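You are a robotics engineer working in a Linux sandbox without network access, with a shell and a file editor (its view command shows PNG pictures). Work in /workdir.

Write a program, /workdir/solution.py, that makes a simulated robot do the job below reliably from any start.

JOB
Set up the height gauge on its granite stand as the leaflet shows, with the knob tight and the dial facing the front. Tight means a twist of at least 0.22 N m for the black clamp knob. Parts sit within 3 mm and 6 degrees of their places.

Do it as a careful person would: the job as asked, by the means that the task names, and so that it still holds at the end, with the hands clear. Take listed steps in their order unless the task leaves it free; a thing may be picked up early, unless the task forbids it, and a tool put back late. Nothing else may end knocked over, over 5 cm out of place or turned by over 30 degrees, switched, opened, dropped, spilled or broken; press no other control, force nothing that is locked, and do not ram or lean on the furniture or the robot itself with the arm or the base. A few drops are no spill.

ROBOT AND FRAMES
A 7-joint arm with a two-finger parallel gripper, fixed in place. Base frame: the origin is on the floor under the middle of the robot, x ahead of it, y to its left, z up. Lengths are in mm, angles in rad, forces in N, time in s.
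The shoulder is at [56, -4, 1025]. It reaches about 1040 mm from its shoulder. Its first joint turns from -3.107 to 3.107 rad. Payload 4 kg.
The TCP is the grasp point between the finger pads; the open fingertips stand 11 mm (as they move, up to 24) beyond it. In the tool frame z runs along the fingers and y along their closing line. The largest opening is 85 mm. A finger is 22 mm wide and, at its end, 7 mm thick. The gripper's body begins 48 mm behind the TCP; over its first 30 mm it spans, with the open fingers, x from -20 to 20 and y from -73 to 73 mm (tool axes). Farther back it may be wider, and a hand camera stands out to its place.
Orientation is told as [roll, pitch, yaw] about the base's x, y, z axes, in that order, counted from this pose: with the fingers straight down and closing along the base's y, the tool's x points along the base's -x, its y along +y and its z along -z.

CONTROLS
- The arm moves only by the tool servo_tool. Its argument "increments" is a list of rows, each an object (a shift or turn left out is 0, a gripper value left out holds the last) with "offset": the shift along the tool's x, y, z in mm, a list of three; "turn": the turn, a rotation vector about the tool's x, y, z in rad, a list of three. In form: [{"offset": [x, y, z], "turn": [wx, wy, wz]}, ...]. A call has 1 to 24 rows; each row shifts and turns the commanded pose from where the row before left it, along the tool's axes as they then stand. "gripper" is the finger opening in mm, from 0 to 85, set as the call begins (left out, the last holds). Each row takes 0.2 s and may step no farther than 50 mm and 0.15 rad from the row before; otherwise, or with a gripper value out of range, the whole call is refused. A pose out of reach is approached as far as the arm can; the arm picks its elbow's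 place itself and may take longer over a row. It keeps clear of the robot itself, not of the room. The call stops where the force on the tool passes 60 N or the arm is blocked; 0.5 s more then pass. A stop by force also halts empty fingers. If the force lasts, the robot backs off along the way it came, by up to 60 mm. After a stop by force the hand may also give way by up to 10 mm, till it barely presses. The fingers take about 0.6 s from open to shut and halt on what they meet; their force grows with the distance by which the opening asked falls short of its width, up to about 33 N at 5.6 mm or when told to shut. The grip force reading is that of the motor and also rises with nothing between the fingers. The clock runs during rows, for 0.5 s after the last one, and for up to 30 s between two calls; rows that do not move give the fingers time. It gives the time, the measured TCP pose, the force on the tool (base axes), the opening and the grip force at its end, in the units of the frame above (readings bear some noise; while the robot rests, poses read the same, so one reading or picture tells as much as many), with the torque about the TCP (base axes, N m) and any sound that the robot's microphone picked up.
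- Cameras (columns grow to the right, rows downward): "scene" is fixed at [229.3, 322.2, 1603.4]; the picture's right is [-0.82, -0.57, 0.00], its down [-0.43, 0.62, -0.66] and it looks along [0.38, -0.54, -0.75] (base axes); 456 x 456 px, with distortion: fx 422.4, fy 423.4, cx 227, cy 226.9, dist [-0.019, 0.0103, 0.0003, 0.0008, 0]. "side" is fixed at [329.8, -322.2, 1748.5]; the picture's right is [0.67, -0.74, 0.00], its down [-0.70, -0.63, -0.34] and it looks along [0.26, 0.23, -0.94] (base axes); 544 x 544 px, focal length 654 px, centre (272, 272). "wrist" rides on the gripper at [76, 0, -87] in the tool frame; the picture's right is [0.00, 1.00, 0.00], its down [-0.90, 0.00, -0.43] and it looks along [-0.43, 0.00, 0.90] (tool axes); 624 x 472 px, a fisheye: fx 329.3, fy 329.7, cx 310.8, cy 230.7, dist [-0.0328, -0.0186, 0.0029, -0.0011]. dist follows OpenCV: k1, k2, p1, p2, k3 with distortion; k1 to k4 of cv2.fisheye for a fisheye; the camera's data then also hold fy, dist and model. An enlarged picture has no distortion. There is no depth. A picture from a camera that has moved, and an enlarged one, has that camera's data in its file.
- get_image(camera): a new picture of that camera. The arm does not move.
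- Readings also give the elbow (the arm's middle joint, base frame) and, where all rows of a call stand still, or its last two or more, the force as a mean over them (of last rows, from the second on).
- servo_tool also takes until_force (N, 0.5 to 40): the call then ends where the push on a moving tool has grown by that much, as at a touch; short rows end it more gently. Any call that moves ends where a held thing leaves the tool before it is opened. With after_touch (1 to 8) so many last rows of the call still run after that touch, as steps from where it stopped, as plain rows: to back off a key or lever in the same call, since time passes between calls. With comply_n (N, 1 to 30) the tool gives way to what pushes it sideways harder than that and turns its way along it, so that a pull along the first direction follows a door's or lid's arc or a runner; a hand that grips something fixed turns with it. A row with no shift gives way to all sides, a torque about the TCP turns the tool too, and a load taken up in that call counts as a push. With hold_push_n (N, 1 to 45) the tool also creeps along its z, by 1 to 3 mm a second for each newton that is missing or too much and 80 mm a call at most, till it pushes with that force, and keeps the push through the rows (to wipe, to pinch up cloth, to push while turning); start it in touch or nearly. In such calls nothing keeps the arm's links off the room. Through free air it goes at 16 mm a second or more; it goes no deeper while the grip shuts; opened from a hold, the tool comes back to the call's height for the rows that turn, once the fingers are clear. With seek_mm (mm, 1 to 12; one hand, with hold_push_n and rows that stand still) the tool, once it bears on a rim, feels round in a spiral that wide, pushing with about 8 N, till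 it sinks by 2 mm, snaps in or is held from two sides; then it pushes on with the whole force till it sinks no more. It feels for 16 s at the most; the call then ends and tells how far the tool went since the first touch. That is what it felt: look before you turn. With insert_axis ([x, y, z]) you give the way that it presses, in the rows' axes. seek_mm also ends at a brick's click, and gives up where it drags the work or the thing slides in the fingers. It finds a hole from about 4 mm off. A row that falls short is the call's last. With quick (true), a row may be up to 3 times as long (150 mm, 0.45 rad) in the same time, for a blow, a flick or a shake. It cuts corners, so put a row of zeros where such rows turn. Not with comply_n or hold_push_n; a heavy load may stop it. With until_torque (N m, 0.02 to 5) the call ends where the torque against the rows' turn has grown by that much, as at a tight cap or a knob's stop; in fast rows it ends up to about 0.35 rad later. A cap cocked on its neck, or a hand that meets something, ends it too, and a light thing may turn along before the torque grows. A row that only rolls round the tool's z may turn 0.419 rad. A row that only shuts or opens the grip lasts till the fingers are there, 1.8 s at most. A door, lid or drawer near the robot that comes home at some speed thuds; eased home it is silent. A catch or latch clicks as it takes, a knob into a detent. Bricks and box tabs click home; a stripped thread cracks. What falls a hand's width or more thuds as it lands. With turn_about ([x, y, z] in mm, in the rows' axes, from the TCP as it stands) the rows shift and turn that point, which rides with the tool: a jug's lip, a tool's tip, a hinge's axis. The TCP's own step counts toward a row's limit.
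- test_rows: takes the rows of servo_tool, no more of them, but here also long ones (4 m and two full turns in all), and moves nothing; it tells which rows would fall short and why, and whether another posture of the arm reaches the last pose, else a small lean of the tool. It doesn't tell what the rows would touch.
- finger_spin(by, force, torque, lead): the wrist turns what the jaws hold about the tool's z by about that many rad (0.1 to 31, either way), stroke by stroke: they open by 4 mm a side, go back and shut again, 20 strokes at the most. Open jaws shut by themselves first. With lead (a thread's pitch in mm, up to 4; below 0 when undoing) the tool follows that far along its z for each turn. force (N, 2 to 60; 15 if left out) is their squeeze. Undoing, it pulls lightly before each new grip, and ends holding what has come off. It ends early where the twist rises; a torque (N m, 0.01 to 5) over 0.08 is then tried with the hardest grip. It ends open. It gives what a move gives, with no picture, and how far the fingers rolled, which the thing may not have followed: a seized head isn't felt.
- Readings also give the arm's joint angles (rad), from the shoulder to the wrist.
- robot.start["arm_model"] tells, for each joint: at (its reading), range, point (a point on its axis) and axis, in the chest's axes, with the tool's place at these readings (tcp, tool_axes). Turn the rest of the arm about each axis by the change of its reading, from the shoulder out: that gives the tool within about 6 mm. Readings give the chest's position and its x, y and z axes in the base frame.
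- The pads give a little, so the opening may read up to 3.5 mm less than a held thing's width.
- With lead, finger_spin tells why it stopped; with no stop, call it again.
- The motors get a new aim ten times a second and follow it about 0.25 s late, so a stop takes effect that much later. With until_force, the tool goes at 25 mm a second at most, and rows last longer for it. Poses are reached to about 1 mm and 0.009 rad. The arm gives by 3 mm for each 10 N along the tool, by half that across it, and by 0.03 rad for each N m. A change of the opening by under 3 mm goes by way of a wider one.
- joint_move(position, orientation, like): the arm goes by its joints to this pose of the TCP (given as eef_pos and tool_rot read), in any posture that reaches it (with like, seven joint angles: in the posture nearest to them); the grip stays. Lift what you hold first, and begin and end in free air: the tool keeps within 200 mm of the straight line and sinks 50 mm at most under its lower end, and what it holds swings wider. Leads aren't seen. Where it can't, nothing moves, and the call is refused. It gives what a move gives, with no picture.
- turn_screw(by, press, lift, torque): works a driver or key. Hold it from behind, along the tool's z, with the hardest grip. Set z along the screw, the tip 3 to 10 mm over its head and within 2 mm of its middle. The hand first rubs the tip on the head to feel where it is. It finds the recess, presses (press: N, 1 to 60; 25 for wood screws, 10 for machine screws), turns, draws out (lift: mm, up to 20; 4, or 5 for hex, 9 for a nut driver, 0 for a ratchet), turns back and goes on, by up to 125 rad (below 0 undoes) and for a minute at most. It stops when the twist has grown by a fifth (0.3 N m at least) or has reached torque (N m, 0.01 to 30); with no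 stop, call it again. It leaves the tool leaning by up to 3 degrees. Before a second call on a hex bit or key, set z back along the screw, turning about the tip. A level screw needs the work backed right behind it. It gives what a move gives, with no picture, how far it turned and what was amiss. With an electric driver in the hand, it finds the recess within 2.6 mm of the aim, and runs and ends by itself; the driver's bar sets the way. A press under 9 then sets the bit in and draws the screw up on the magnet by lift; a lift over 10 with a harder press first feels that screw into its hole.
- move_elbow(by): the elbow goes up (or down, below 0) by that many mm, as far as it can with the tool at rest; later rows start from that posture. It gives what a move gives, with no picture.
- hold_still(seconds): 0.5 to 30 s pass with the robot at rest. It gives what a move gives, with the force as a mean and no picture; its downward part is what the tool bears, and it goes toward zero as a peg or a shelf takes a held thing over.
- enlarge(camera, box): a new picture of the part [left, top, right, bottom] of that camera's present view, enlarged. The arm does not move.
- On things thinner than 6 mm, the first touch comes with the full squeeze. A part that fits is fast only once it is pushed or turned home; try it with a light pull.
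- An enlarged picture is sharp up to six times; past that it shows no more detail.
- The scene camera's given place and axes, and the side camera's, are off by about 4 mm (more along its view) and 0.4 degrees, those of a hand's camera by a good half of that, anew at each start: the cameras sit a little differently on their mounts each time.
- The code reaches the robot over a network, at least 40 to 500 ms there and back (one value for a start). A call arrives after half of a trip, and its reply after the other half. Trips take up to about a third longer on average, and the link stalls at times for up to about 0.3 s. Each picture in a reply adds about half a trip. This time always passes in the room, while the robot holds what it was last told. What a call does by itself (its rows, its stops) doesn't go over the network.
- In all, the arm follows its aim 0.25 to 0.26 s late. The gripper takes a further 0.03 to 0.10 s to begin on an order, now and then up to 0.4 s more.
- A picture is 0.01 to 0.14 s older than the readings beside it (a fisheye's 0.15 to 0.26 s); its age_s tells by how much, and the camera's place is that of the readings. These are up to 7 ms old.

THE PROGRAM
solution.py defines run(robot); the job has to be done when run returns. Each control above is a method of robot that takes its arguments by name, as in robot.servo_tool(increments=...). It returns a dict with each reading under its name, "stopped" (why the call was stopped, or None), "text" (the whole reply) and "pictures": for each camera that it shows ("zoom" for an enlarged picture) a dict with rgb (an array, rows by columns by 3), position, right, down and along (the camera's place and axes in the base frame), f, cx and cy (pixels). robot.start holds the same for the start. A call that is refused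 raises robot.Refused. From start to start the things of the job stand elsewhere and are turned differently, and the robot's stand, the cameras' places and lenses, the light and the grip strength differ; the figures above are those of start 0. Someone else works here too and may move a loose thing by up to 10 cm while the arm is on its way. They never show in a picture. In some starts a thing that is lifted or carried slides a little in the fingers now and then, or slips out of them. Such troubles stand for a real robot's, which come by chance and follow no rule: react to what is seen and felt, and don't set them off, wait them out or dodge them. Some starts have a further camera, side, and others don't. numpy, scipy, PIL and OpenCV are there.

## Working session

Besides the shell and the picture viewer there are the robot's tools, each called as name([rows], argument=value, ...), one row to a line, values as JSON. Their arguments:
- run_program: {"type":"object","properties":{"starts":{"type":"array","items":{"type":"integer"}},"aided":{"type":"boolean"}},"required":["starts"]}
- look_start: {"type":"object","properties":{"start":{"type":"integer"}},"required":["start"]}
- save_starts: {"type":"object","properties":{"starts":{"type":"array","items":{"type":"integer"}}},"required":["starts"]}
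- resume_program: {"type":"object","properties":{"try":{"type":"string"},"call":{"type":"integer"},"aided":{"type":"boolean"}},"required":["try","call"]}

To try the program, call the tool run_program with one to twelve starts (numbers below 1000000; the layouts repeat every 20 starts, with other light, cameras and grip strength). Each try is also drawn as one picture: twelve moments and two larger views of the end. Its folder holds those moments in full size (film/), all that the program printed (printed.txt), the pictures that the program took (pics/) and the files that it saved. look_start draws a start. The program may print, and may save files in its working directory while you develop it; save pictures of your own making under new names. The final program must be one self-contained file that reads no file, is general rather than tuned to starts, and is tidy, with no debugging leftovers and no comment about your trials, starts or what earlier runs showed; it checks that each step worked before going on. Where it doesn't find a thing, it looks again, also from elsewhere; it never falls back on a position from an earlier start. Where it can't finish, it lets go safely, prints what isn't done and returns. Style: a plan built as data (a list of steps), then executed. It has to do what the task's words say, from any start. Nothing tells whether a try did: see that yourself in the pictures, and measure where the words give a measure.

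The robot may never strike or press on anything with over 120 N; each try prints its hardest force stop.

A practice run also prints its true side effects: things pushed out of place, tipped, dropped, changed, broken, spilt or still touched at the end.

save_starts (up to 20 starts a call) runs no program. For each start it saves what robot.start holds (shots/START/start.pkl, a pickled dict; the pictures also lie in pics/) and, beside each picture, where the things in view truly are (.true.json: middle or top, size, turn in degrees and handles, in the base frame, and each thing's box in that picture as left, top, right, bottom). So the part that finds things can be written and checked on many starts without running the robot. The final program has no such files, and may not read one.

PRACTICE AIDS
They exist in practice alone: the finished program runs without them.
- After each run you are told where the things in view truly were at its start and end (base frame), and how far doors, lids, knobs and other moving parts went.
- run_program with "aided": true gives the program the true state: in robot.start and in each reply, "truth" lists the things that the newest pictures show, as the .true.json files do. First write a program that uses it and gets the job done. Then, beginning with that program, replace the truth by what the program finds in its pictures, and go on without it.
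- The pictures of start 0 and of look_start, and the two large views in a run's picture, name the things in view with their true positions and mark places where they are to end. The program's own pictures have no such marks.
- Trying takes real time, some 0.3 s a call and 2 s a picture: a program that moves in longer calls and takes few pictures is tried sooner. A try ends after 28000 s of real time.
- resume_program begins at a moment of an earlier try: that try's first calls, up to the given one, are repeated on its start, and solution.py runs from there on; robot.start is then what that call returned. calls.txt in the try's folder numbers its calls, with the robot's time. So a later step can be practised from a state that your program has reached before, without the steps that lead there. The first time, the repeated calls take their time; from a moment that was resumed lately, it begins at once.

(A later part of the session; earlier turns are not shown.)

```bash
cd /workdir && ls -la . src src_017 dev && cat build.sh && wc -l src/*.py
```

```text
.:
total 116
drwxr-xr-x 10 agent agent  4096 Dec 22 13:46 .
drwxr-xr-x 22 root  root   4096 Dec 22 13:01 ..
drwxr-xr-x  2 agent agent  4096 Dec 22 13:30 __pycache__
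-rwxr-xr-x  1 agent agent   348 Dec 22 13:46 build.sh
drwxr-xr-x  2 agent agent  4096 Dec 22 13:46 dev
drwxr-xr-x  2 agent agent  4096 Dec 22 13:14 pics
drwxr-xr-x 35 agent agent  4096 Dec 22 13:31 runs
drwxr-xr-x 22 agent agent  4096 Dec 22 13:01 shots
-rw-r--r--  1 agent agent 66274 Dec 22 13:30 solution.py
drwxr-xr-x  2 agent agent  4096 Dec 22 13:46 src
drwxr-xr-x  2 agent agent  4096 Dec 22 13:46 src_017
drwxr-xr-x  3 agent agent  4096 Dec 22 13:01 start0

dev:
total 13160
drwxr-xr-x  2 agent agent     4096 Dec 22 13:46 .
drwxr-xr-x 10 agent agent     4096 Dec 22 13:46 ..
-rwxr-xr-x  1 agent agent      116 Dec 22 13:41 L.sh
-rw-r--r--  1 agent agent     2418 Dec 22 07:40 base0.py
-rw-r--r--  1 agent agent     5263 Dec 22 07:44 base1.py
-rw-r--r--  1 agent agent     1824 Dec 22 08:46 bundle.py
-rw-r--r--  1 agent agent 13347595 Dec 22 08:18 cols.pkl
-rw-r--r--  1 agent agent     6551 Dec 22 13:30 debug.py
-rw-r--r--  1 agent agent     1274 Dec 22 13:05 gather_parts.py
-rw-r--r--  1 agent agent      216 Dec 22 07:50 hand14.pkl
-rwxr-xr-x  1 agent agent      202 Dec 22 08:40 lg.sh
-rw-r--r--  1 agent agent     1268 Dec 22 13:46 lib.py
-rw-r--r--  1 agent agent     1271 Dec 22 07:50 m1.py
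-rw-r--r--  1 agent agent     3803 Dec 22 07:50 m2.py
-rw-r--r--  1 agent agent      910 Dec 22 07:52 m3.py
-rw-r--r--  1 agent agent     3907 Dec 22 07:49 meas.py
-rw-r--r--  1 agent agent      664 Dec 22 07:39 mont.py
-rw-r--r--  1 agent agent      459 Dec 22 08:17 s1.py
-rwxr-xr-x  1 agent agent      249 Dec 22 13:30 sum.sh
-rw-r--r--  1 agent agent     2074 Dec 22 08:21 t1.py
-rw-r--r--  1 agent agent     1834 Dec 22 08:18 t2.py
-rw-r--r--  1 agent agent      974 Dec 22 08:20 t3.py
-rw-r--r--  1 agent agent      647 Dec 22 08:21 t4.py
-rw-r--r--  1 agent agent      577 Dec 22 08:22 t5.py
-rw-r--r--  1 agent agent      328 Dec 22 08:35 t6.py
-rw-r--r--  1 agent agent      501 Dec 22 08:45 t7.py
-rw-r--r--  1 agent agent     1223 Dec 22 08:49 t8.py
-rw-r--r--  1 agent agent     3241 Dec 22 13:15 t9.py
-rw-r--r--  1 agent agent      761 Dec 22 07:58 v1.py
-rw-r--r--  1 agent agent      189 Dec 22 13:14 v2.py

src:
total 92
drwxr-xr-x  2 agent agent  4096 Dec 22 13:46 .
drwxr-xr-x 10 agent agent  4096 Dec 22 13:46 ..
-rw-r--r--  1 agent agent  6469 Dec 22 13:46 a_geometry.py
-rw-r--r--  1 agent agent  8319 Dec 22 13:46 b_things.py
-rw-r--r--  1 agent agent 17522 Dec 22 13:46 c_vision.py
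-rw-r--r--  1 agent agent 17178 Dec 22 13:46 d_motion.py
-rw-r--r--  1 agent agent  5091 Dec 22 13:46 e_grips.py
-rw-r--r--  1 agent agent 15209 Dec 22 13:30 f_job.py

src_017:
total 72
drwxr-xr-x  2 agent agent  4096 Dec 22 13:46 .
drwxr-xr-x 10 agent agent  4096 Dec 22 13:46 ..
-rw-r--r--  1 agent agent  6328 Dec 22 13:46 a_geometry.py
-rw-r--r--  1 agent agent  7405 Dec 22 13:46 b_things.py
-rw-r--r--  1 agent agent 16104 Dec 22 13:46 c_vision.py
-rw-r--r--  1 agent agent 14677 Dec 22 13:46 d_motion.py
-rw-r--r--  1 agent agent 15209 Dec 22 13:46 e_job.py
#!/bin/bash
# ./build.sh [final|dump]
cd /workdir
cat src/a_geometry.py src/b_things.py src/c_vision.py src/d_motion.py src/e_grips.py src/f_job.py > solution.py
if [ "$1" != final ]; then cat dev/debug.py >> solution.py; fi
if [ "$1" = dump ]; then echo "_S['dump'] = True" >> solution.py; fi
python -m py_compile solution.py && wc -l solution.py
  183 src/a_geometry.py
  170 src/b_things.py
  343 src/c_vision.py
  338 src/d_motion.py
   99 src/e_grips.py
  318 src/f_job.py
 1451 total
```

```bash
cd /workdir && cat src/a_geometry.py src/b_things.py
```

```text
"""Sets up the height gauge on its granite stand, in the order of the leaflet.

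The parts are found with the hand camera: coarsely by their colours, finely by
fitting their edges.  Grips and paths are chosen against a simple model of the
hand, the arm's reach and the things on the bench.  Lengths are in mm, angles
in rad; a pose is a 4 x 4 matrix in the robot's base frame.
"""
import copy
import functools
import itertools
from collections import namedtuple

import cv2
import numpy as np
from scipy.optimize import least_squares
from scipy.spatial.transform import Rotation

PI = np.pi
X, Y, UP = np.eye(3)
HERE = np.eye(4)


# ---------------------------------------------------------------- geometry

def unit(v):
    return v / np.maximum(np.linalg.norm(v, axis=-1, keepdims=True), 1e-12)


def wrap(angle):
    return (angle + PI) % (2 * PI) - PI


def frame(origin=(0, 0, 0), axes=HERE[:3, :3]):
    pose = np.eye(4)
    pose[:3, :3], pose[:3, 3] = axes, origin
    return pose


def shift(x=0.0, y=0.0, z=0.0):
    return frame((x, y, z))


def turn(vector, about=(0, 0, 0)):
    """A turn by a rotation vector about a point."""
    axes = Rotation.from_rotvec(vector).as_matrix()
    return frame(about - axes @ about, axes)


def raised(pose, height):
    return shift(z=height) @ pose


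def backed(pose, distance):
    return pose @ shift(z=-distance)


def inverse(pose):
    return frame(-pose[:3, :3].T @ pose[:3, 3], pose[:3, :3].T)


def place(pose, points):
    return points @ pose[:3, :3].T + pose[:3, 3]


def rotation_vector(pose):
    return Rotation.from_matrix(pose[:3, :3]).as_rotvec()


def twist(six):
    """The pose made of a shift and a rotation vector."""
    return frame(six[:3]) @ turn(six[3:])


def apart(a, b):
    """The distance and the angle between two poses."""
    step = inverse(a) @ b
    return np.linalg.norm(step[:3, 3]), np.linalg.norm(rotation_vector(step))


def swing(a, b):
    """The shortest rotation vector that takes direction a to direction b."""
    axis = np.cross(a, b)
    return unit(axis) * np.arctan2(np.linalg.norm(axis), a @ b)


def ramp(value, low, high):
    return np.clip((value - low) / (high - low), 0, 1)


class Solid:
    """A box, or a cylinder along the z of its own frame."""

    def __init__(self, pose, half, is_round, paint=None):
        self.pose, self.half = pose, np.asarray(half, float)
        self.is_round, self.paint = is_round, paint

    def moved(self, pose):
        return Solid(pose @ self.pose, self.half, self.is_round, self.paint)

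    def local(self, points):
        return (points - self.pose[:3, 3]) @ self.pose[:3, :3]

    def distance(self, points):
        """The signed distance of points from the surface."""
        p = self.local(points)
        if self.is_round:
            over = np.c_[np.hypot(p[:, 0], p[:, 1]), np.abs(p[:, 2])] - self.half[1:]
        else:
            over = np.abs(p) - self.half
        return np.linalg.norm(np.maximum(over, 0), axis=1) + np.minimum(over.max(1), 0)

    def depth(self, eye, rays, shrink=0.0):
        """How far unit rays from the eye go till they meet it; infinite where they miss."""
        start, rays = self.local(eye), rays @ self.pose[:3, :3]
        rays = np.where(np.abs(rays) < 1e-9, 1e-9, rays)
        half = np.maximum(self.half - shrink, 1e-3)
        a, b = (-half - start) / rays, (half - start) / rays
        near, far = np.minimum(a, b).max(1), np.maximum(a, b).min(1)
        if self.is_round:
            square = (rays[:, :2] ** 2).sum(1)
            middle = -(rays[:, :2] @ start[:2]) / square
            chord = middle ** 2 - (start[:2] @ start[:2] - half[0] ** 2) / square
            root = np.sqrt(np.maximum(chord, 0))
            near = np.maximum(near, middle - root)
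            far = np.where(chord > 0, np.minimum(far, middle + root), -np.inf)
        return np.where((near < far) & (near > 0), near, np.inf)

    def skin(self, spacing):
        """Points spread over the surface."""
        ticks = [np.linspace(-h, h, int(np.ceil(2 * h / spacing)) + 1) for h in self.half]
        grid = np.stack(np.meshgrid(*ticks), -1).reshape(-1, 3)
        grid = grid[(np.abs(grid) > self.half - 1e-6).any(1)]
        if self.is_round:
            grid[:, :2] = unit(grid[:, :2]) * np.abs(grid[:, :2]).max(1, keepdims=True)
        return place(self.pose, grid)

    def outline(self, eye):
        """The two lines along which the eye sees a cylinder end."""
        across = self.local(eye) * [1, 1, 0]
        radius, length = self.half[1:]
        near = min(radius / max(np.linalg.norm(across), 1e-6), 0.99)
        curves = []
        for side in (-1, 1):
            foot = radius * (near * unit(across)
                             + side * np.sqrt(1 - near ** 2) * np.cross(UP, unit(across)))
            curves.append(line(foot - UP * length * 0.85, foot + UP * length * 0.85, self.pose))
        return curves


def box(xs, ys, zs, paint=None):
    spans = np.array([xs, ys, zs], float)
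    return Solid(frame(spans.mean(1)), np.ptp(spans, axis=1) / 2, False, paint)


def rod(radius, z0, z1, paint=None, at=HERE):
    return Solid(at @ shift(z=(z0 + z1) / 2), (radius, radius, abs(z1 - z0) / 2), True, paint)


def line(a, b, at=HERE, spacing=2.5):
    """A curve is an array of rows: point, tangent, and which side is the brighter (or 0)."""
    a, b = place(at, np.array([a, b], float))
    count = max(2, int(np.linalg.norm(b - a) / spacing))
    steps = (np.arange(count)[:, None] + 0.5) / count
    return np.c_[a + steps * (b - a), np.tile(unit(b - a), (count, 1)), np.zeros(count)]


def arc(radius, z, at=HERE, span=(0, 2 * PI), bright=0, spacing=2.0):
    """bright is 1 where the inside of the arc is the brighter side, -1 for the outside."""
    count = max(4, int(max(radius, 6) * (span[1] - span[0]) / spacing))
    angles = span[0] + (span[1] - span[0]) * (np.arange(count) + 0.5) / count
    out = np.c_[np.cos(angles), np.sin(angles), np.zeros(count)]
    return np.c_[place(at, radius * out + UP * z), np.cross(UP, out) @ at[:3, :3].T,
                 np.full(count, bright)]


def box_edges(xs, ys, zs, corner, spacing=2.5):
    """The level edges of a box whose upright edges are rounded."""
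    curves = []
    for z in zs:
        curves += [line((xs[0] + corner, y, z), (xs[1] - corner, y, z), spacing=spacing) for y in ys]
        curves += [line((x, ys[0] + corner, z), (x, ys[1] - corner, z), spacing=spacing) for x in xs]
    return curves


# ---------------------------------------------------------------- the things

class Thing:
    """The shape of a thing, in its own frame.

    solids stand for its bulk, marks are holes and patches on them, curves are
    its edges, and the cylinders in outlined show an outline too.  rests are the
    ways it can lie, each as (turn, number of headings that look different[,
    height of the origin]).  twin turns it over into its own shape.  paint is the
    colour to look for.  A grip is (frame with y along the closing line, width,
    how far the fingertips may pass the frame's origin).
    """

    def __init__(self, name, solids, curves, rests, paint, marks=(), outlined=(), grips=(), twin=None):
        self.name, self.solids, self.marks = name, solids, list(marks)
        self.curves, self.outlined = np.vstack(curves), [solids[i] for i in outlined]
        self.paint, self.grips, self.twins = paint, grips, [HERE] + ([] if twin is None else [twin])
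        self.is_round = rests[0][1] == 1
        self.skin = np.vstack([solid.skin(5) for solid in solids])
        self.middle = (self.skin.min(0) + self.skin.max(0)) / 2
        self.radius = np.linalg.norm(self.skin - self.middle, axis=1).max()
        self.rests = [(shift(z=height[0]) @ turn(vector) if height else self.on(turn(vector), 0), headings)
                      for vector, headings, *height in rests]

    def on(self, pose, floor):
        """The pose, raised or lowered till the thing touches the floor."""
        return raised(pose, floor - place(pose, self.skin)[:, 2].min())

    def carrying(self, parts):
        """The thing with parts on it, each given with its pose."""
        whole = copy.copy(self)
        for part, pose in parts:
            curves = np.c_[place(pose, part.curves[:, :3]), part.curves[:, 3:6] @ pose[:3, :3].T, part.curves[:, 6]]
            whole.curves, whole.solids = np.vstack([whole.curves, curves]), whole.solids + part.at(pose)
        return whole

    def at(self, pose):
        return [solid.moved(pose) for solid in self.solids]

    def centre(self, pose):
        return place(pose, self.middle)

    def tidied(self, pose):
        """The same shape in the same place: the right way up and, if round, with its y level."""
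        pose = max((pose @ twin for twin in self.twins), key=lambda twin: twin[2, 2])
        return pose @ turn(UP * np.arctan2(-pose[2, 1], -pose[2, 0])) if self.is_round else pose

    def laid(self, pose, floor):
        """The way to rest on a floor that is nearest to a pose."""
        pose = self.tidied(pose)
        rest, pose = max(((rest, pose @ twin) for rest, _ in self.rests for twin in self.twins),
                         key=lambda pair: pair[0][2, :3] @ pair[1][2, :3])
        pose = turn(swing(pose[:3, :3] @ rest[2, :3], UP), self.centre(pose)) @ pose
        return raised(pose, floor + rest[2, 3] - pose[2, 3])

    def edges(self, pose, eye):
        """Points, tangents and bright sides of the edges that the thing itself leaves in sight."""
        eye = place(inverse(pose), eye)
        curves = np.vstack([self.curves] + [c for s in self.outlined for c in s.outline(eye)])
        curves = curves[in_sight(curves[:, :3], eye, self.solids)]
        return place(pose, curves[:, :3]), curves[:, 3:6] @ pose[:3, :3].T, curves[:, 6]


def in_sight(points, eye, solids, shrink=0.7):
    reach = np.linalg.norm(points - eye, axis=1)
    rays = (points - eye) / reach[:, None]
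    seen = np.ones(len(points), bool)
    for solid in solids:
        seen &= solid.depth(eye, rays, shrink) > reach
    return seen


def round_rests(lean):
    """A mushroom stands on its stalk, on its head or on its rim, or leans on stalk and rim."""
    return [(UP * 0, 1), (Y * PI, 1), (Y * PI / 2, 24), (Y * lean, 24)]


SOCKET, COLUMN, DIAL_HOLE = shift(y=-30), shift(y=35), shift(y=-65)
D_ARC = (PI - 0.6, 2 * PI + 0.6)
FACING = turn(X * PI / 2)  # z points out of the dial's face

STAND = Thing(
    "granite stand",
    [box((-75, 75), (-65, 65), (0, 38), "stone"), rod(10, 38, 168.7, at=COLUMN), rod(4, 168.7, 182, at=COLUMN)],
    box_edges((-74.6, 74.6), (-64.6, 64.6), [37.4], 6, spacing=5)
    + [arc(16.05, 37.9, SOCKET, bright=1), arc(12.3, 37.9, SOCKET, bright=-1),
       arc(9.75, 168.7, COLUMN, D_ARC, spacing=1), arc(3, 182, COLUMN, spacing=1.5)],
    rests=[(UP * 0, 36)], paint="stone",
    marks=[rod(16, 37, 38.2, "brass", SOCKET), rod(12.5, 37, 38.4, "dark", SOCKET)])

ANVIL = Thing(
    "round anvil",
    [rod(21, 10, 24), rod(12, 0, 10)],
    [arc(20.4, 24), arc(20.9, 10.3), arc(11.4, 0.2)]
    + [arc(radius + side * 0.38, 24, bright=-side, spacing=3) for radius in (6, 11, 16) for side in (-1, 1)],
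    rests=round_rests(0.73), paint="steel", outlined=[0, 1],
    marks=[rod(20.6, 9.9, 24.1, "steel"), rod(11.4, -0.1, 1, "steel")],
    grips=[(shift(z=18), 42, (5.5, 3))])

SLEEVE = Thing(
    "brass sleeve",
    [rod(16, 0, 108, "brass")],
    [arc(radius, z, spacing=1.5) for radius in (15.75, 11.6) for z in (0, 108)],
    rests=[(UP * 0, 1), (Y * PI / 2, 36)], paint="brass", outlined=[0],
    marks=[rod(11, -0.1, 108.1)], grips=[(shift(z=z), 32, (8, 3)) for z in (86, 62)], twin=turn(Y * PI, UP * 54))

ARM = Thing(
    "blue arm",
    [box((-17, 17), (-81, 19), (0, 24), "blue")],
    box_edges((-16.95, 16.95), (-81.1, 18.9), [0.2, 23.8], 8)
    + [curve for z in (0, 24) for curve in
       (arc(10.43, z, span=D_ARC, spacing=1), line((-6, 7.37, z), (6, 7.37, z), spacing=1),
        arc(4.33, z, DIAL_HOLE, spacing=1.2))],
    rests=[(UP * 0, 36), (Y * PI / 2, 36)], paint="blue",
    marks=[rod(9.5, -0.1, 24.1, "hole", shift(y=-1)), rod(4.4, -0.1, 24.1, "hole", DIAL_HOLE)],
    grips=[(shift(y=y, z=12) @ roll @ turn(UP * side * PI / 2), width, (8, 5, 2)) for side in (-1, 1)
           for y, roll, width in ((-18, HERE, 34), (-50, HERE, 34), (-31, shift(x=10) @ turn(Y * PI / 2), 24))],
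    twin=turn(Y * PI, UP * 12))

KNOB = Thing(
    "black knob",
    [rod(17, 6, 19, "dark"), rod(14.5, 19, 22, "dark"), rod(11.5, 0, 6, "dark")],
    [arc(14.4, 22), arc(16.75, 19.1), arc(17, 6.3), arc(11.5, 0)],
    rests=round_rests(0.76), paint="dark", outlined=[0], grips=[(shift(z=12), 34, (7, 4))])

DIAL = Thing(
    "dial gauge",
    [rod(28, 3.8, 9.8, "dark", FACING), rod(26, -8.6, 3.8, "steel", FACING), rod(3.8, 25, 35),
     rod(7, -31.5, -25), rod(4, -57.5, -31.5), rod(2, -71.5, -57.5)],
    [arc(27.5, 10, FACING), arc(27.9, 3.9, FACING), arc(26, -7.5, FACING), arc(24.45, -9, FACING),
     arc(24.7, 9.3, FACING, bright=1), arc(3.3, 35, spacing=1.2), line((-1, 0, -71.5), (1, 0, -71.5), spacing=1)],
    rests=[(UP * 0, 36, 79.5), (X * PI / 2, 36), (-X * PI / 2, 36), (Y * 1.19, 36), (-Y * 1.19, 36)],
    paint="shiny", outlined=[0, 1, 2, 3, 4, 5],
    marks=[rod(24.6, 9, 9.9, "steel", FACING), rod(3, -70, -26, "shiny")],
    grips=[(shift(z=4) @ turn(UP * heading), 19, (12, 6)) for heading in (0, PI)]
    + [(shift(y=-5) @ turn(UP * side * PI / 2), 56, (9, 6, 3, 0)) for side in (-1, 1)])

HOLDER = Thing(
    "gauge holder",
    [box((-35, 35), (-30, 30), (0, 48), "wood")],
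    box_edges((-35, 35), (-30, 30), [0.3, 47.8], 6),
    rests=[(UP * 0, 36)], paint="wood", marks=[rod(5, 47, 48.1)])

TILE = Thing(
    "anvil holder",
    [box((-28, 28), (-28, 28), (0, 14), "steel")],
    box_edges((-27.7, 27.7), (-27.7, 27.7), [13.8], 6),
    rests=[(UP * 0, 24)], paint="steel", marks=[rod(13, 13, 14.1)])


def fingertip(opening):
    """How far the fingertips stand beyond the TCP."""
    return np.sqrt(57.15 ** 2 - (opening / 2 - 5.5) ** 2) - 33


def finger_solids(opening):
    """The fingers and the palm, in the tool's frame."""
    tip, inner = fingertip(opening), opening / 2
    solids = [box((-17, 17), (-42, 42), (-98, -48))]
    for side in (-1, 1):
        for x, y0, y1, z0, z1 in ((11, 0, 7, -8, 0), (11, 0, 13.5, -40, -6), (18, 1, 31, -52, -34)):
            solids.append(box((-x, x), (side * (inner + y0), side * (inner + y1)), (tip + z0, tip + z1)))
        solids.append(box((-20, 20), (side * max(0.6 * inner + 3, 8), side * (60 + 0.3 * inner)), (-90, tip - 50)))
    return solids


WRIST_SOLIDS = [rod(39, -265, -97), rod(52, -360, -265), box((-56, -30), (-17, 17), (-115, -78)),
                box((35, 96), (-14, 14), (-122, -82)), box((30, 75), (-47, 47), (-166, -138))]
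```

```bash
cd /workdir && cat src/c_vision.py
```

```text
# ---------------------------------------------------------------- seeing

class Lens:
    """What is learnt about the hand camera: its mounting error and how it shows the mat."""

    def __init__(self):
        self.mount = HERE
        self.mat = None


class View:
    """One picture of the hand camera, with the solids of the hand that stand in it."""

    def __init__(self, picture, lens, hand):
        self.picture, self.lens, self.hand = picture, lens, hand
        self.rgb = np.asarray(picture["rgb"], np.float32)
        self.smooth = cv2.GaussianBlur(self.rgb, (0, 0), 1.0)
        u, _, vt = np.linalg.svd(np.c_[picture["right"], picture["down"], picture["along"]])
        self.given = frame(picture["position"], u @ vt)

    @property
    def pose(self):
        return self.given @ self.lens.mount

    @property
    def eye(self):
        return self.pose[:3, 3]

    def pixel_size(self, points):
        return np.linalg.norm(points - self.eye, axis=-1) / self.picture["f"]

    def project(self, points):
        return project(self.picture, place(inverse(self.pose), points))

    def sample(self, image, points):
        pixels = self.project(points).astype(np.float32)
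        return cv2.remap(image, pixels[..., 0], pixels[..., 1], cv2.INTER_LINEAR,
                         borderMode=cv2.BORDER_REPLICATE)

    def shows(self, points, others=()):
        """Which points are inside the picture and hidden neither by the hand nor by others."""
        pixels = self.project(points)
        inside = ((pixels > 3) & (pixels < np.array(self.rgb.shape[1::-1]) - 4)).all(1)
        return (inside & in_sight(points, self.eye, self.hand, 0)
                & in_sight(points, self.eye, others, 0.3))

    def edge_field(self):
        """The way the edges run at each pixel, as a vector of twice their angle."""
        gx, gy = (cv2.Sobel(self.smooth, -1, *order, scale=0.25) for order in ((1, 0), (0, 1)))
        xx, yy, xy = (gx * gx).sum(2), (gy * gy).sum(2), (gx * gy).sum(2)
        return np.dstack([yy - xx, -2 * xy]) / (xx + yy + 60)[..., None]

    def paints(self, grid, blur):
        """How well each point of a grid, seen with a blur in mm, fits each paint."""
        sigma = blur / self.pixel_size(grid.mean((0, 1)))
        colours = np.log(self.sample(cv2.GaussianBlur(self.rgb, (0, 0), sigma), grid) + 6)
        shown = self.shows(grid.reshape(-1, 3)).reshape(grid.shape[:2])
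        return paints_of(colours - self.lens.mat, shown), shown


def project(camera, points):
    """The pixels of points that are given in the camera's own frame."""
    flat = points[..., :2] / np.maximum(points[..., 2:], 1e-3)
    if camera.get("model") == "fisheye":
        off = np.linalg.norm(points[..., :2], axis=-1, keepdims=True)
        angle = np.arctan2(off, points[..., 2:])
        bent = angle * np.polyval([*camera["dist"][::-1], 1], np.minimum(angle, 1.2) ** 2)
        flat = points[..., :2] * bent / np.maximum(off, 1e-9)
    return flat * [camera["f"], camera.get("fy", camera["f"])] + [camera["cx"], camera["cy"]]


def paints_of(colours, shown):
    """Sorts log colours, taken relative to the green mat, into the paints of the things."""
    red, blue = colours[..., 0] - colours[..., 1], colours[..., 2] - colours[..., 1]
    mat = ramp(np.hypot(red, blue), 0.12, 0.07)
    on_mat = shown & (mat > 0.5)
    light = colours[..., 1] - (np.median(colours[..., 1][on_mat]) if on_mat.sum() > 200 else 0)
    warm = ramp(red, 0.0, 0.07) * ramp(blue, -0.1, -0.18)
    woody = ramp(red + 0.5 * blue, 0.11, 0.2)
    azure = ramp(blue - red, 0.3, 0.5) * ramp(blue, 0.2, 0.35)
    grey = ramp(np.hypot(red - 0.13, blue - 0.095), 0.13, 0.08)
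    grey = np.maximum(grey, ramp(np.abs(light), 0.55, 0.8) * (1 - warm) * (1 - azure) * np.maximum(light > 0, 1 - mat))
    found = {"mat": mat, "blue": azure, "brass": warm * (1 - woody), "wood": warm * woody,
             "shiny": grey, "dark": grey * ramp(light, -0.1, -0.35), "steel": grey * ramp(light, -0.25, 0.05),
             "stone": grey * ramp(light, 0.4, 0.2), "paper": grey * ramp(light, 0.2, 0.35),
             "hole": ramp(light, -0.4, -0.8)}
    return {name: value.astype(np.float32) for name, value in found.items()}


def plane_grid(centre, u, v, reach, pitch):
    ticks = np.arange(-int(reach / pitch), int(reach / pitch) + 1) * pitch
    return centre + ticks[None, :, None] * u + ticks[:, None, None] * v


def stencils(thing, pose, eye, grid, rim):
    """Masks of where each paint of the thing would show on a grid, and of a rim around it."""
    rays = unit(grid.reshape(-1, 3) - eye)
    solids = thing.solids + thing.marks
    depths = np.array([solid.moved(pose).depth(eye, rays) for solid in solids])
    front = np.where(np.isfinite(depths.min(0)), depths.argmin(0), -1).reshape(grid.shape[:2])
    masks = {paint: np.isin(front, [i for i, s in enumerate(solids) if s.paint == paint])
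             for paint in {solid.paint for solid in solids} - {None}}
    gap = cv2.distanceTransform((front < 0).astype(np.uint8), cv2.DIST_L2, 3)
    masks["rim"] = (gap > 1) & (gap < 1 + rim)
    return {paint: mask for paint, mask in masks.items() if mask.sum() > 3}


def match_colours(thing, view, spot, floor, coarse=1):
    """Poses of the thing, resting at the floor's height near a spot, ranked by their colours."""
    eye, pitch = view.eye, max(1.0, thing.radius / 32) * coarse
    along = unit(spot - eye)
    u = unit(np.cross(view.pose[:3, 1], along))
    v = np.cross(along, u)
    size = 1.2 * thing.radius + 6
    wide, grid = (plane_grid(spot, u, v, size + extra, pitch) for extra in (20 + thing.radius / 4, 0))
    paints, shown = view.paints(wide, pitch / 2)
    paints["rim"] = np.max([paints["mat"], paints["wood"], 0.6 - 0.6 * paints[thing.paint]], 0)
    paints = {name: np.where(shown, value, np.float32(0.45)) for name, value in paints.items()}

    def on_ray(pose, point):
        centre = thing.centre(pose)
        return frame(eye + (point - eye) * (centre[2] - eye[2]) / (point[2] - eye[2]) - centre) @ pose

    ranked = []
    for kind, (rest, headings) in enumerate(thing.rests):
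        for heading in np.arange(0, headings, coarse) * 2 * PI / headings:
            pose = on_ray(shift(z=floor) @ turn(UP * heading) @ rest, spot)
            masks = stencils(thing, pose, eye, grid, 1 + 3 / coarse)
            weights = {paint: mask.sum() ** 0.35 for paint, mask in masks.items()}
            score = sum(weights[paint] * cv2.matchTemplate(paints[paint], np.float32(mask / mask.sum()), cv2.TM_CCORR)
                        for paint, mask in masks.items()) / sum(weights.values())
            _, best, _, (column, row) = cv2.minMaxLoc(score)
            ranked.append((best, on_ray(pose, wide[row + len(grid) // 2, column + len(grid) // 2]), kind))
    return sorted(ranked, key=lambda entry: -entry[0])


def edge_gaps(view, thing, pose, window, others):
    """For the thing's edge points in sight: their normals, how far off the picture has
    an edge along these, and whether it has one within the window."""
    points, tangents, bright = thing.edges(pose, view.eye)
    normals = np.cross(tangents, unit(points - view.eye))
    keep = view.shows(points, others) & (np.linalg.norm(normals, axis=1) > 0.2)
    points, normals, bright = points[keep], unit(normals[keep]), bright[keep]
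    if not len(points):
        return points, normals, np.zeros(0), np.zeros(0, bool)
    step = np.maximum(view.pixel_size(points) * 0.7, window / 15)
    offsets = np.arange(-18, 19) * step[:, None]
    profile = view.sample(view.smooth, points[:, None] + normals[:, None] * offsets[..., None])
    change = profile[:, 2:] - profile[:, :-2]
    slope = np.linalg.norm(change, axis=2) * (change.sum(2) * bright[:, None] >= 0)
    before, here, after = slope[:, :-2], slope[:, 1:-1], slope[:, 2:]
    offsets = offsets[:, 2:-2]
    is_peak = (here >= before) & (here > after) & (np.abs(offsets) < window + step[:, None])
    peaks = np.sqrt(here) * is_peak * np.exp(-(offsets / window) ** 2)
    pick = np.arange(len(points)), peaks.argmax(1)
    a, b, c = before[pick], here[pick], after[pick]
    gaps = offsets[pick] + step * np.clip(0.5 * (a - c) / np.minimum(a - 2 * b + c, -1e-6), -0.5, 0.5)
    return points, normals, gaps, (peaks[pick] > 0) & (b > 4)


def edge_quality(views, thing, pose, others=()):
    """The share and the number of the edge points in sight that lie on an edge of the pictures."""
    found = [edge_gaps(view, thing, pose, 1.2, others)[2:] for view in views]
    hits = np.concatenate([seen & (np.abs(gaps) < 0.45) for gaps, seen in found])
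    return hits.sum() / max(len(hits), 30 * len(views)), hits.sum()


def leverage(points, normals, axes):
    """How far points move along their normals with shifts and turns about some axes."""
    return np.c_[normals @ axes[:3, :3], np.cross(points - axes[:3, 3], normals) @ axes[:3, :3]]


def fit_edges(views, thing, pose, axes, play, others=(), windows=(3, 2, 1.5, 1, 0.7, 0.6), mount_play=None):
    """Moves the pose till the thing's edges lie on those of the pictures.

    play tells how freely it shifts along and turns about the given axes.  With
    mount_play the camera's mounting is corrected too.
    """
    lens = views[0].lens
    play = np.r_[play, mount_play] if mount_play else np.array(play)
    gone = np.zeros(len(play))
    for window in windows:
        rows, gaps = [], []
        for view in views:
            points, normals, gap, seen = edge_gaps(view, thing, pose, window, others)
            both = np.c_[leverage(points, normals, axes), -leverage(points, normals, view.pose)]
            rows.append(both[seen, :len(play)])
            gaps.append(gap[seen])
        rows, gaps = np.vstack(rows), np.concatenate(gaps)
        step = np.zeros(len(play))
        for scale in (0.6, 0.4, 0.3, 0.25, 0.25):
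            weighted = rows.T * 6 / (1 + ((gaps - rows @ step) / (scale * window)) ** 2) ** 2
            step = np.linalg.solve(weighted @ rows + np.diag(play ** -2.0), weighted @ gaps - gone / play ** 2)
        gone += step
        pose = axes @ twist(step[:6]) @ inverse(axes) @ pose
        if mount_play:
            lens.mount = lens.mount @ twist(step[6:])
    return pose


SCATTER = np.r_[np.zeros((1, 6)), np.random.default_rng(0).uniform(-1, 1, (2500, 6))]
ON_FLOOR = (20, 20, 0.3, 0.002, 0.002, 0.5)
LOOSE = (20, 20, 2, 0.1, 0.1, 0.5)
FREE = (20, 20, 20, 0.5, 0.5, 0.5)

Fit = namedtuple("Fit", "merit share pose")
NO_FIT = Fit(0, 0, None)


def best_of(fits):
    return max(fits, key=lambda fit: fit.merit, default=NO_FIT)


def explore(views, thing, pose, axes, reach, blur, others=(), count=2):
    """Shifts and turns a pose within a reach; gives those whose edges run best along the pictures'."""
    twists = SCATTER * reach
    turns = Rotation.from_rotvec(twists[:, 3:]).as_matrix().transpose(0, 2, 1) @ axes[:3, :3].T
    origins, scores = place(axes, twists[:, None, :3]), np.zeros(len(twists))
    for view in views:
        points, tangents, _ = thing.edges(pose, view.eye)
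        keep = np.flatnonzero(view.shows(points, others))
        if len(keep) >= 10:
            keep = keep[::len(keep) // 100 + 1]
            field = cv2.GaussianBlur(view.edge_field, (0, 0), blur / view.pixel_size(points.mean(0)))
            moved = place(inverse(axes), points[keep]) @ turns + origins
            run = unit(view.project(moved + tangents[keep] @ axes[:3, :3] @ turns * 0.1) - view.project(moved))
            cosine, sine = np.moveaxis(view.sample(field, moved), -1, 0)
            scores += (cosine * (run[..., 0] ** 2 - run[..., 1] ** 2) + sine * 2 * run.prod(-1)).mean(1)
    poses, size = [], np.r_[[1] * 3, [thing.radius / 2] * 3]
    for _ in range(count):
        best = twists[scores.argmax()]
        poses.append(axes @ twist(best) @ inverse(axes) @ pose)
        scores[np.linalg.norm((twists - best) * size, axis=1) < 3 * blur] = -np.inf
    return poses


def polish(views, thing, pose, axes, play, others=()):
    """Fits a pose that is nearly right, and rates it."""
    pose = fit_edges(views, thing, pose, axes, play, others, (2, 2, 1.5, 1.5, 1, 1, 0.7))
    share, hits = edge_quality(views, thing, pose, others)
    return Fit(share * hits ** 0.3, share, pose)


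def refit(views, thing, pose, others, play=LOOSE, leeway=6):
    """Finds a resting thing close to a known pose."""
    axes = frame(thing.centre(pose))
    poses = explore(views, thing, pose, axes, (leeway, leeway, 0, 0, 0, 0.13), 0.7, others)
    return best_of(polish(views, thing, pose, axes, play, others) for pose in poses)


def refit_freely(views, thing, pose, others):
    """Finds a thing that looks as at the pose in the first view, but may be nearer, farther or aslant."""
    along = unit(thing.centre(pose) - views[0].eye)
    axes = frame(thing.centre(pose)) @ turn(swing(-UP, along))
    fits = []
    for rough in explore(views, thing, pose, axes, (4, 4, 35, 0.6, 0.6, 0.15), 2, others, 3):
        axes = frame(thing.centre(rough))
        near, = explore(views, thing, rough, axes, (3, 3, 5, 0.15, 0.15, 0.1), 1, others, 1)
        fits.append(polish(views, thing, near, axes, FREE, others))
    return best_of(fits)


def likely_poses(view, thing, spot, floor):
    """The resting poses whose colours fit best, a few for each way to rest."""
    ranked, kept = match_colours(thing, view, spot, floor), []
    for colour_fit, pose, kind in ranked:
        alike = [other for _, other, other_kind in kept if other_kind == kind]
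        if (colour_fit > max(0.5, ranked[0][0] - 0.2) and len(alike) < 3
                and all(apart(pose, other)[1] > 0.3 for other in alike)):
            kept.append((colour_fit, pose, kind))
    return kept


def recognise(views, thing, spot, floors, others):
    """The best fit of the thing near a spot, resting on one of some floors or, given two views, anyhow."""
    def rated(fit, colour_fit):
        return fit._replace(merit=fit.merit * colour_fit * (1 + 0.05 * fit.pose[2, 2]))

    guesses = [guess for floor in floors for guess in likely_poses(views[0], thing, spot, floor)]
    best = best_of(rated(refit(views, thing, pose, others, leeway=4), colour_fit) for colour_fit, pose, _ in guesses)
    if len(views) > 1 and best.share < 0.75:
        guesses = sorted(guesses, key=lambda guess: -guess[0])[:8]
        best = best_of([best] + [rated(refit_freely(views, thing, pose, others), fit) for fit, pose, _ in guesses])
    return best


class Overview:
    """A whole picture, laid flat on the bench."""

    PITCH = 3.0

    def __init__(self, view, bench):
        self.view = view
        self.grid = plane_grid(np.array([600.0, 0, bench]), X, Y, 660, self.PITCH)[:, 90:-90]
        if view.lens.mat is None:
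            view.lens.mat = self.mat_colour()
        self.paints, self.shown = view.paints(self.grid, 1.0)
        self.boards = self.find_boards()
        self.mat = self.shown & (self.paints["mat"] > 0.5)

    def mat_colour(self):
        middle = self.grid[120:-120, 70:-90]
        shown = self.view.shows(middle.reshape(-1, 3))
        return np.median(np.log(self.view.sample(self.view.smooth, middle).reshape(-1, 3)[shown] + 6), 0)

    def find_boards(self):
        """The lower edges of the leaflets that stand at the back, each as its two ends."""
        paper = cv2.morphologyEx(np.uint8(self.paints["paper"] > 0.5), cv2.MORPH_CLOSE, np.ones((3, 3)))
        count, labels, stats, _ = cv2.connectedComponentsWithStats(paper)
        boards = []
        for label in range(1, count):
            rows = np.flatnonzero((labels == label).any(1))
            foot = self.grid[rows, (labels == label)[rows].argmax(1)]
            if len(rows) * self.PITCH < 150 or np.median(foot[:, 0]) < 550:
                continue
            ends = foot[np.array(list(itertools.combinations(range(0, len(foot), 6), 2)))]
            normals = np.cross(unit(ends[:, 1] - ends[:, 0]), UP)
            on_line = np.abs(((foot - ends[:, :1]) * normals[:, None]).sum(2)) < self.PITCH
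            edge = foot[on_line[(on_line.sum(1) * (normals[:, 0] > 0.8)).argmax()]]
            if len(edge) * self.PITCH > 120:
                slope = np.polyfit(edge[:, 1], edge[:, 0], 1)
                boards.append(np.array([[np.polyval(slope, y), y, edge[0, 2]] for y in edge[[0, -1], 1]]))
        return boards

    def spots(self, thing, known, count=5):
        """Places on the bench, off the known solids, where a patch of the thing's paint and size stands out."""
        size = min(np.ptp(thing.skin, axis=0)[:2].mean(), 100) / self.PITCH
        free = in_sight(self.grid.reshape(-1, 3), self.view.eye, known, -4).reshape(self.shown.shape)
        paint = self.paints[thing.paint] * self.shown * free
        score = cv2.GaussianBlur(paint, (0, 0), size / 4) - 0.7 * cv2.GaussianBlur(paint, (0, 0), size / 1.5)
        score *= cv2.GaussianBlur(self.paints["mat"] * self.shown, (0, 0), size / 2 + 6) > 0.2
        score *= unit(self.view.eye - self.grid)[..., 2] > 0.75
        for a, b in self.boards:
            along, behind = (self.grid - a) @ unit(b - a), (self.grid - a) @ np.cross(unit(b - a), UP)
            score[(behind > 25) & (along > -30) & (along < np.linalg.norm(b - a) + 30)] = 0
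        spots = []
        while len(spots) < count and score.max() > 0.08:
            spots.append(self.grid[np.unravel_index(score.argmax(), score.shape)])
            score[np.linalg.norm(self.grid - spots[-1], axis=2) < max(35, thing.radius * 0.7)] = 0
        return spots
```

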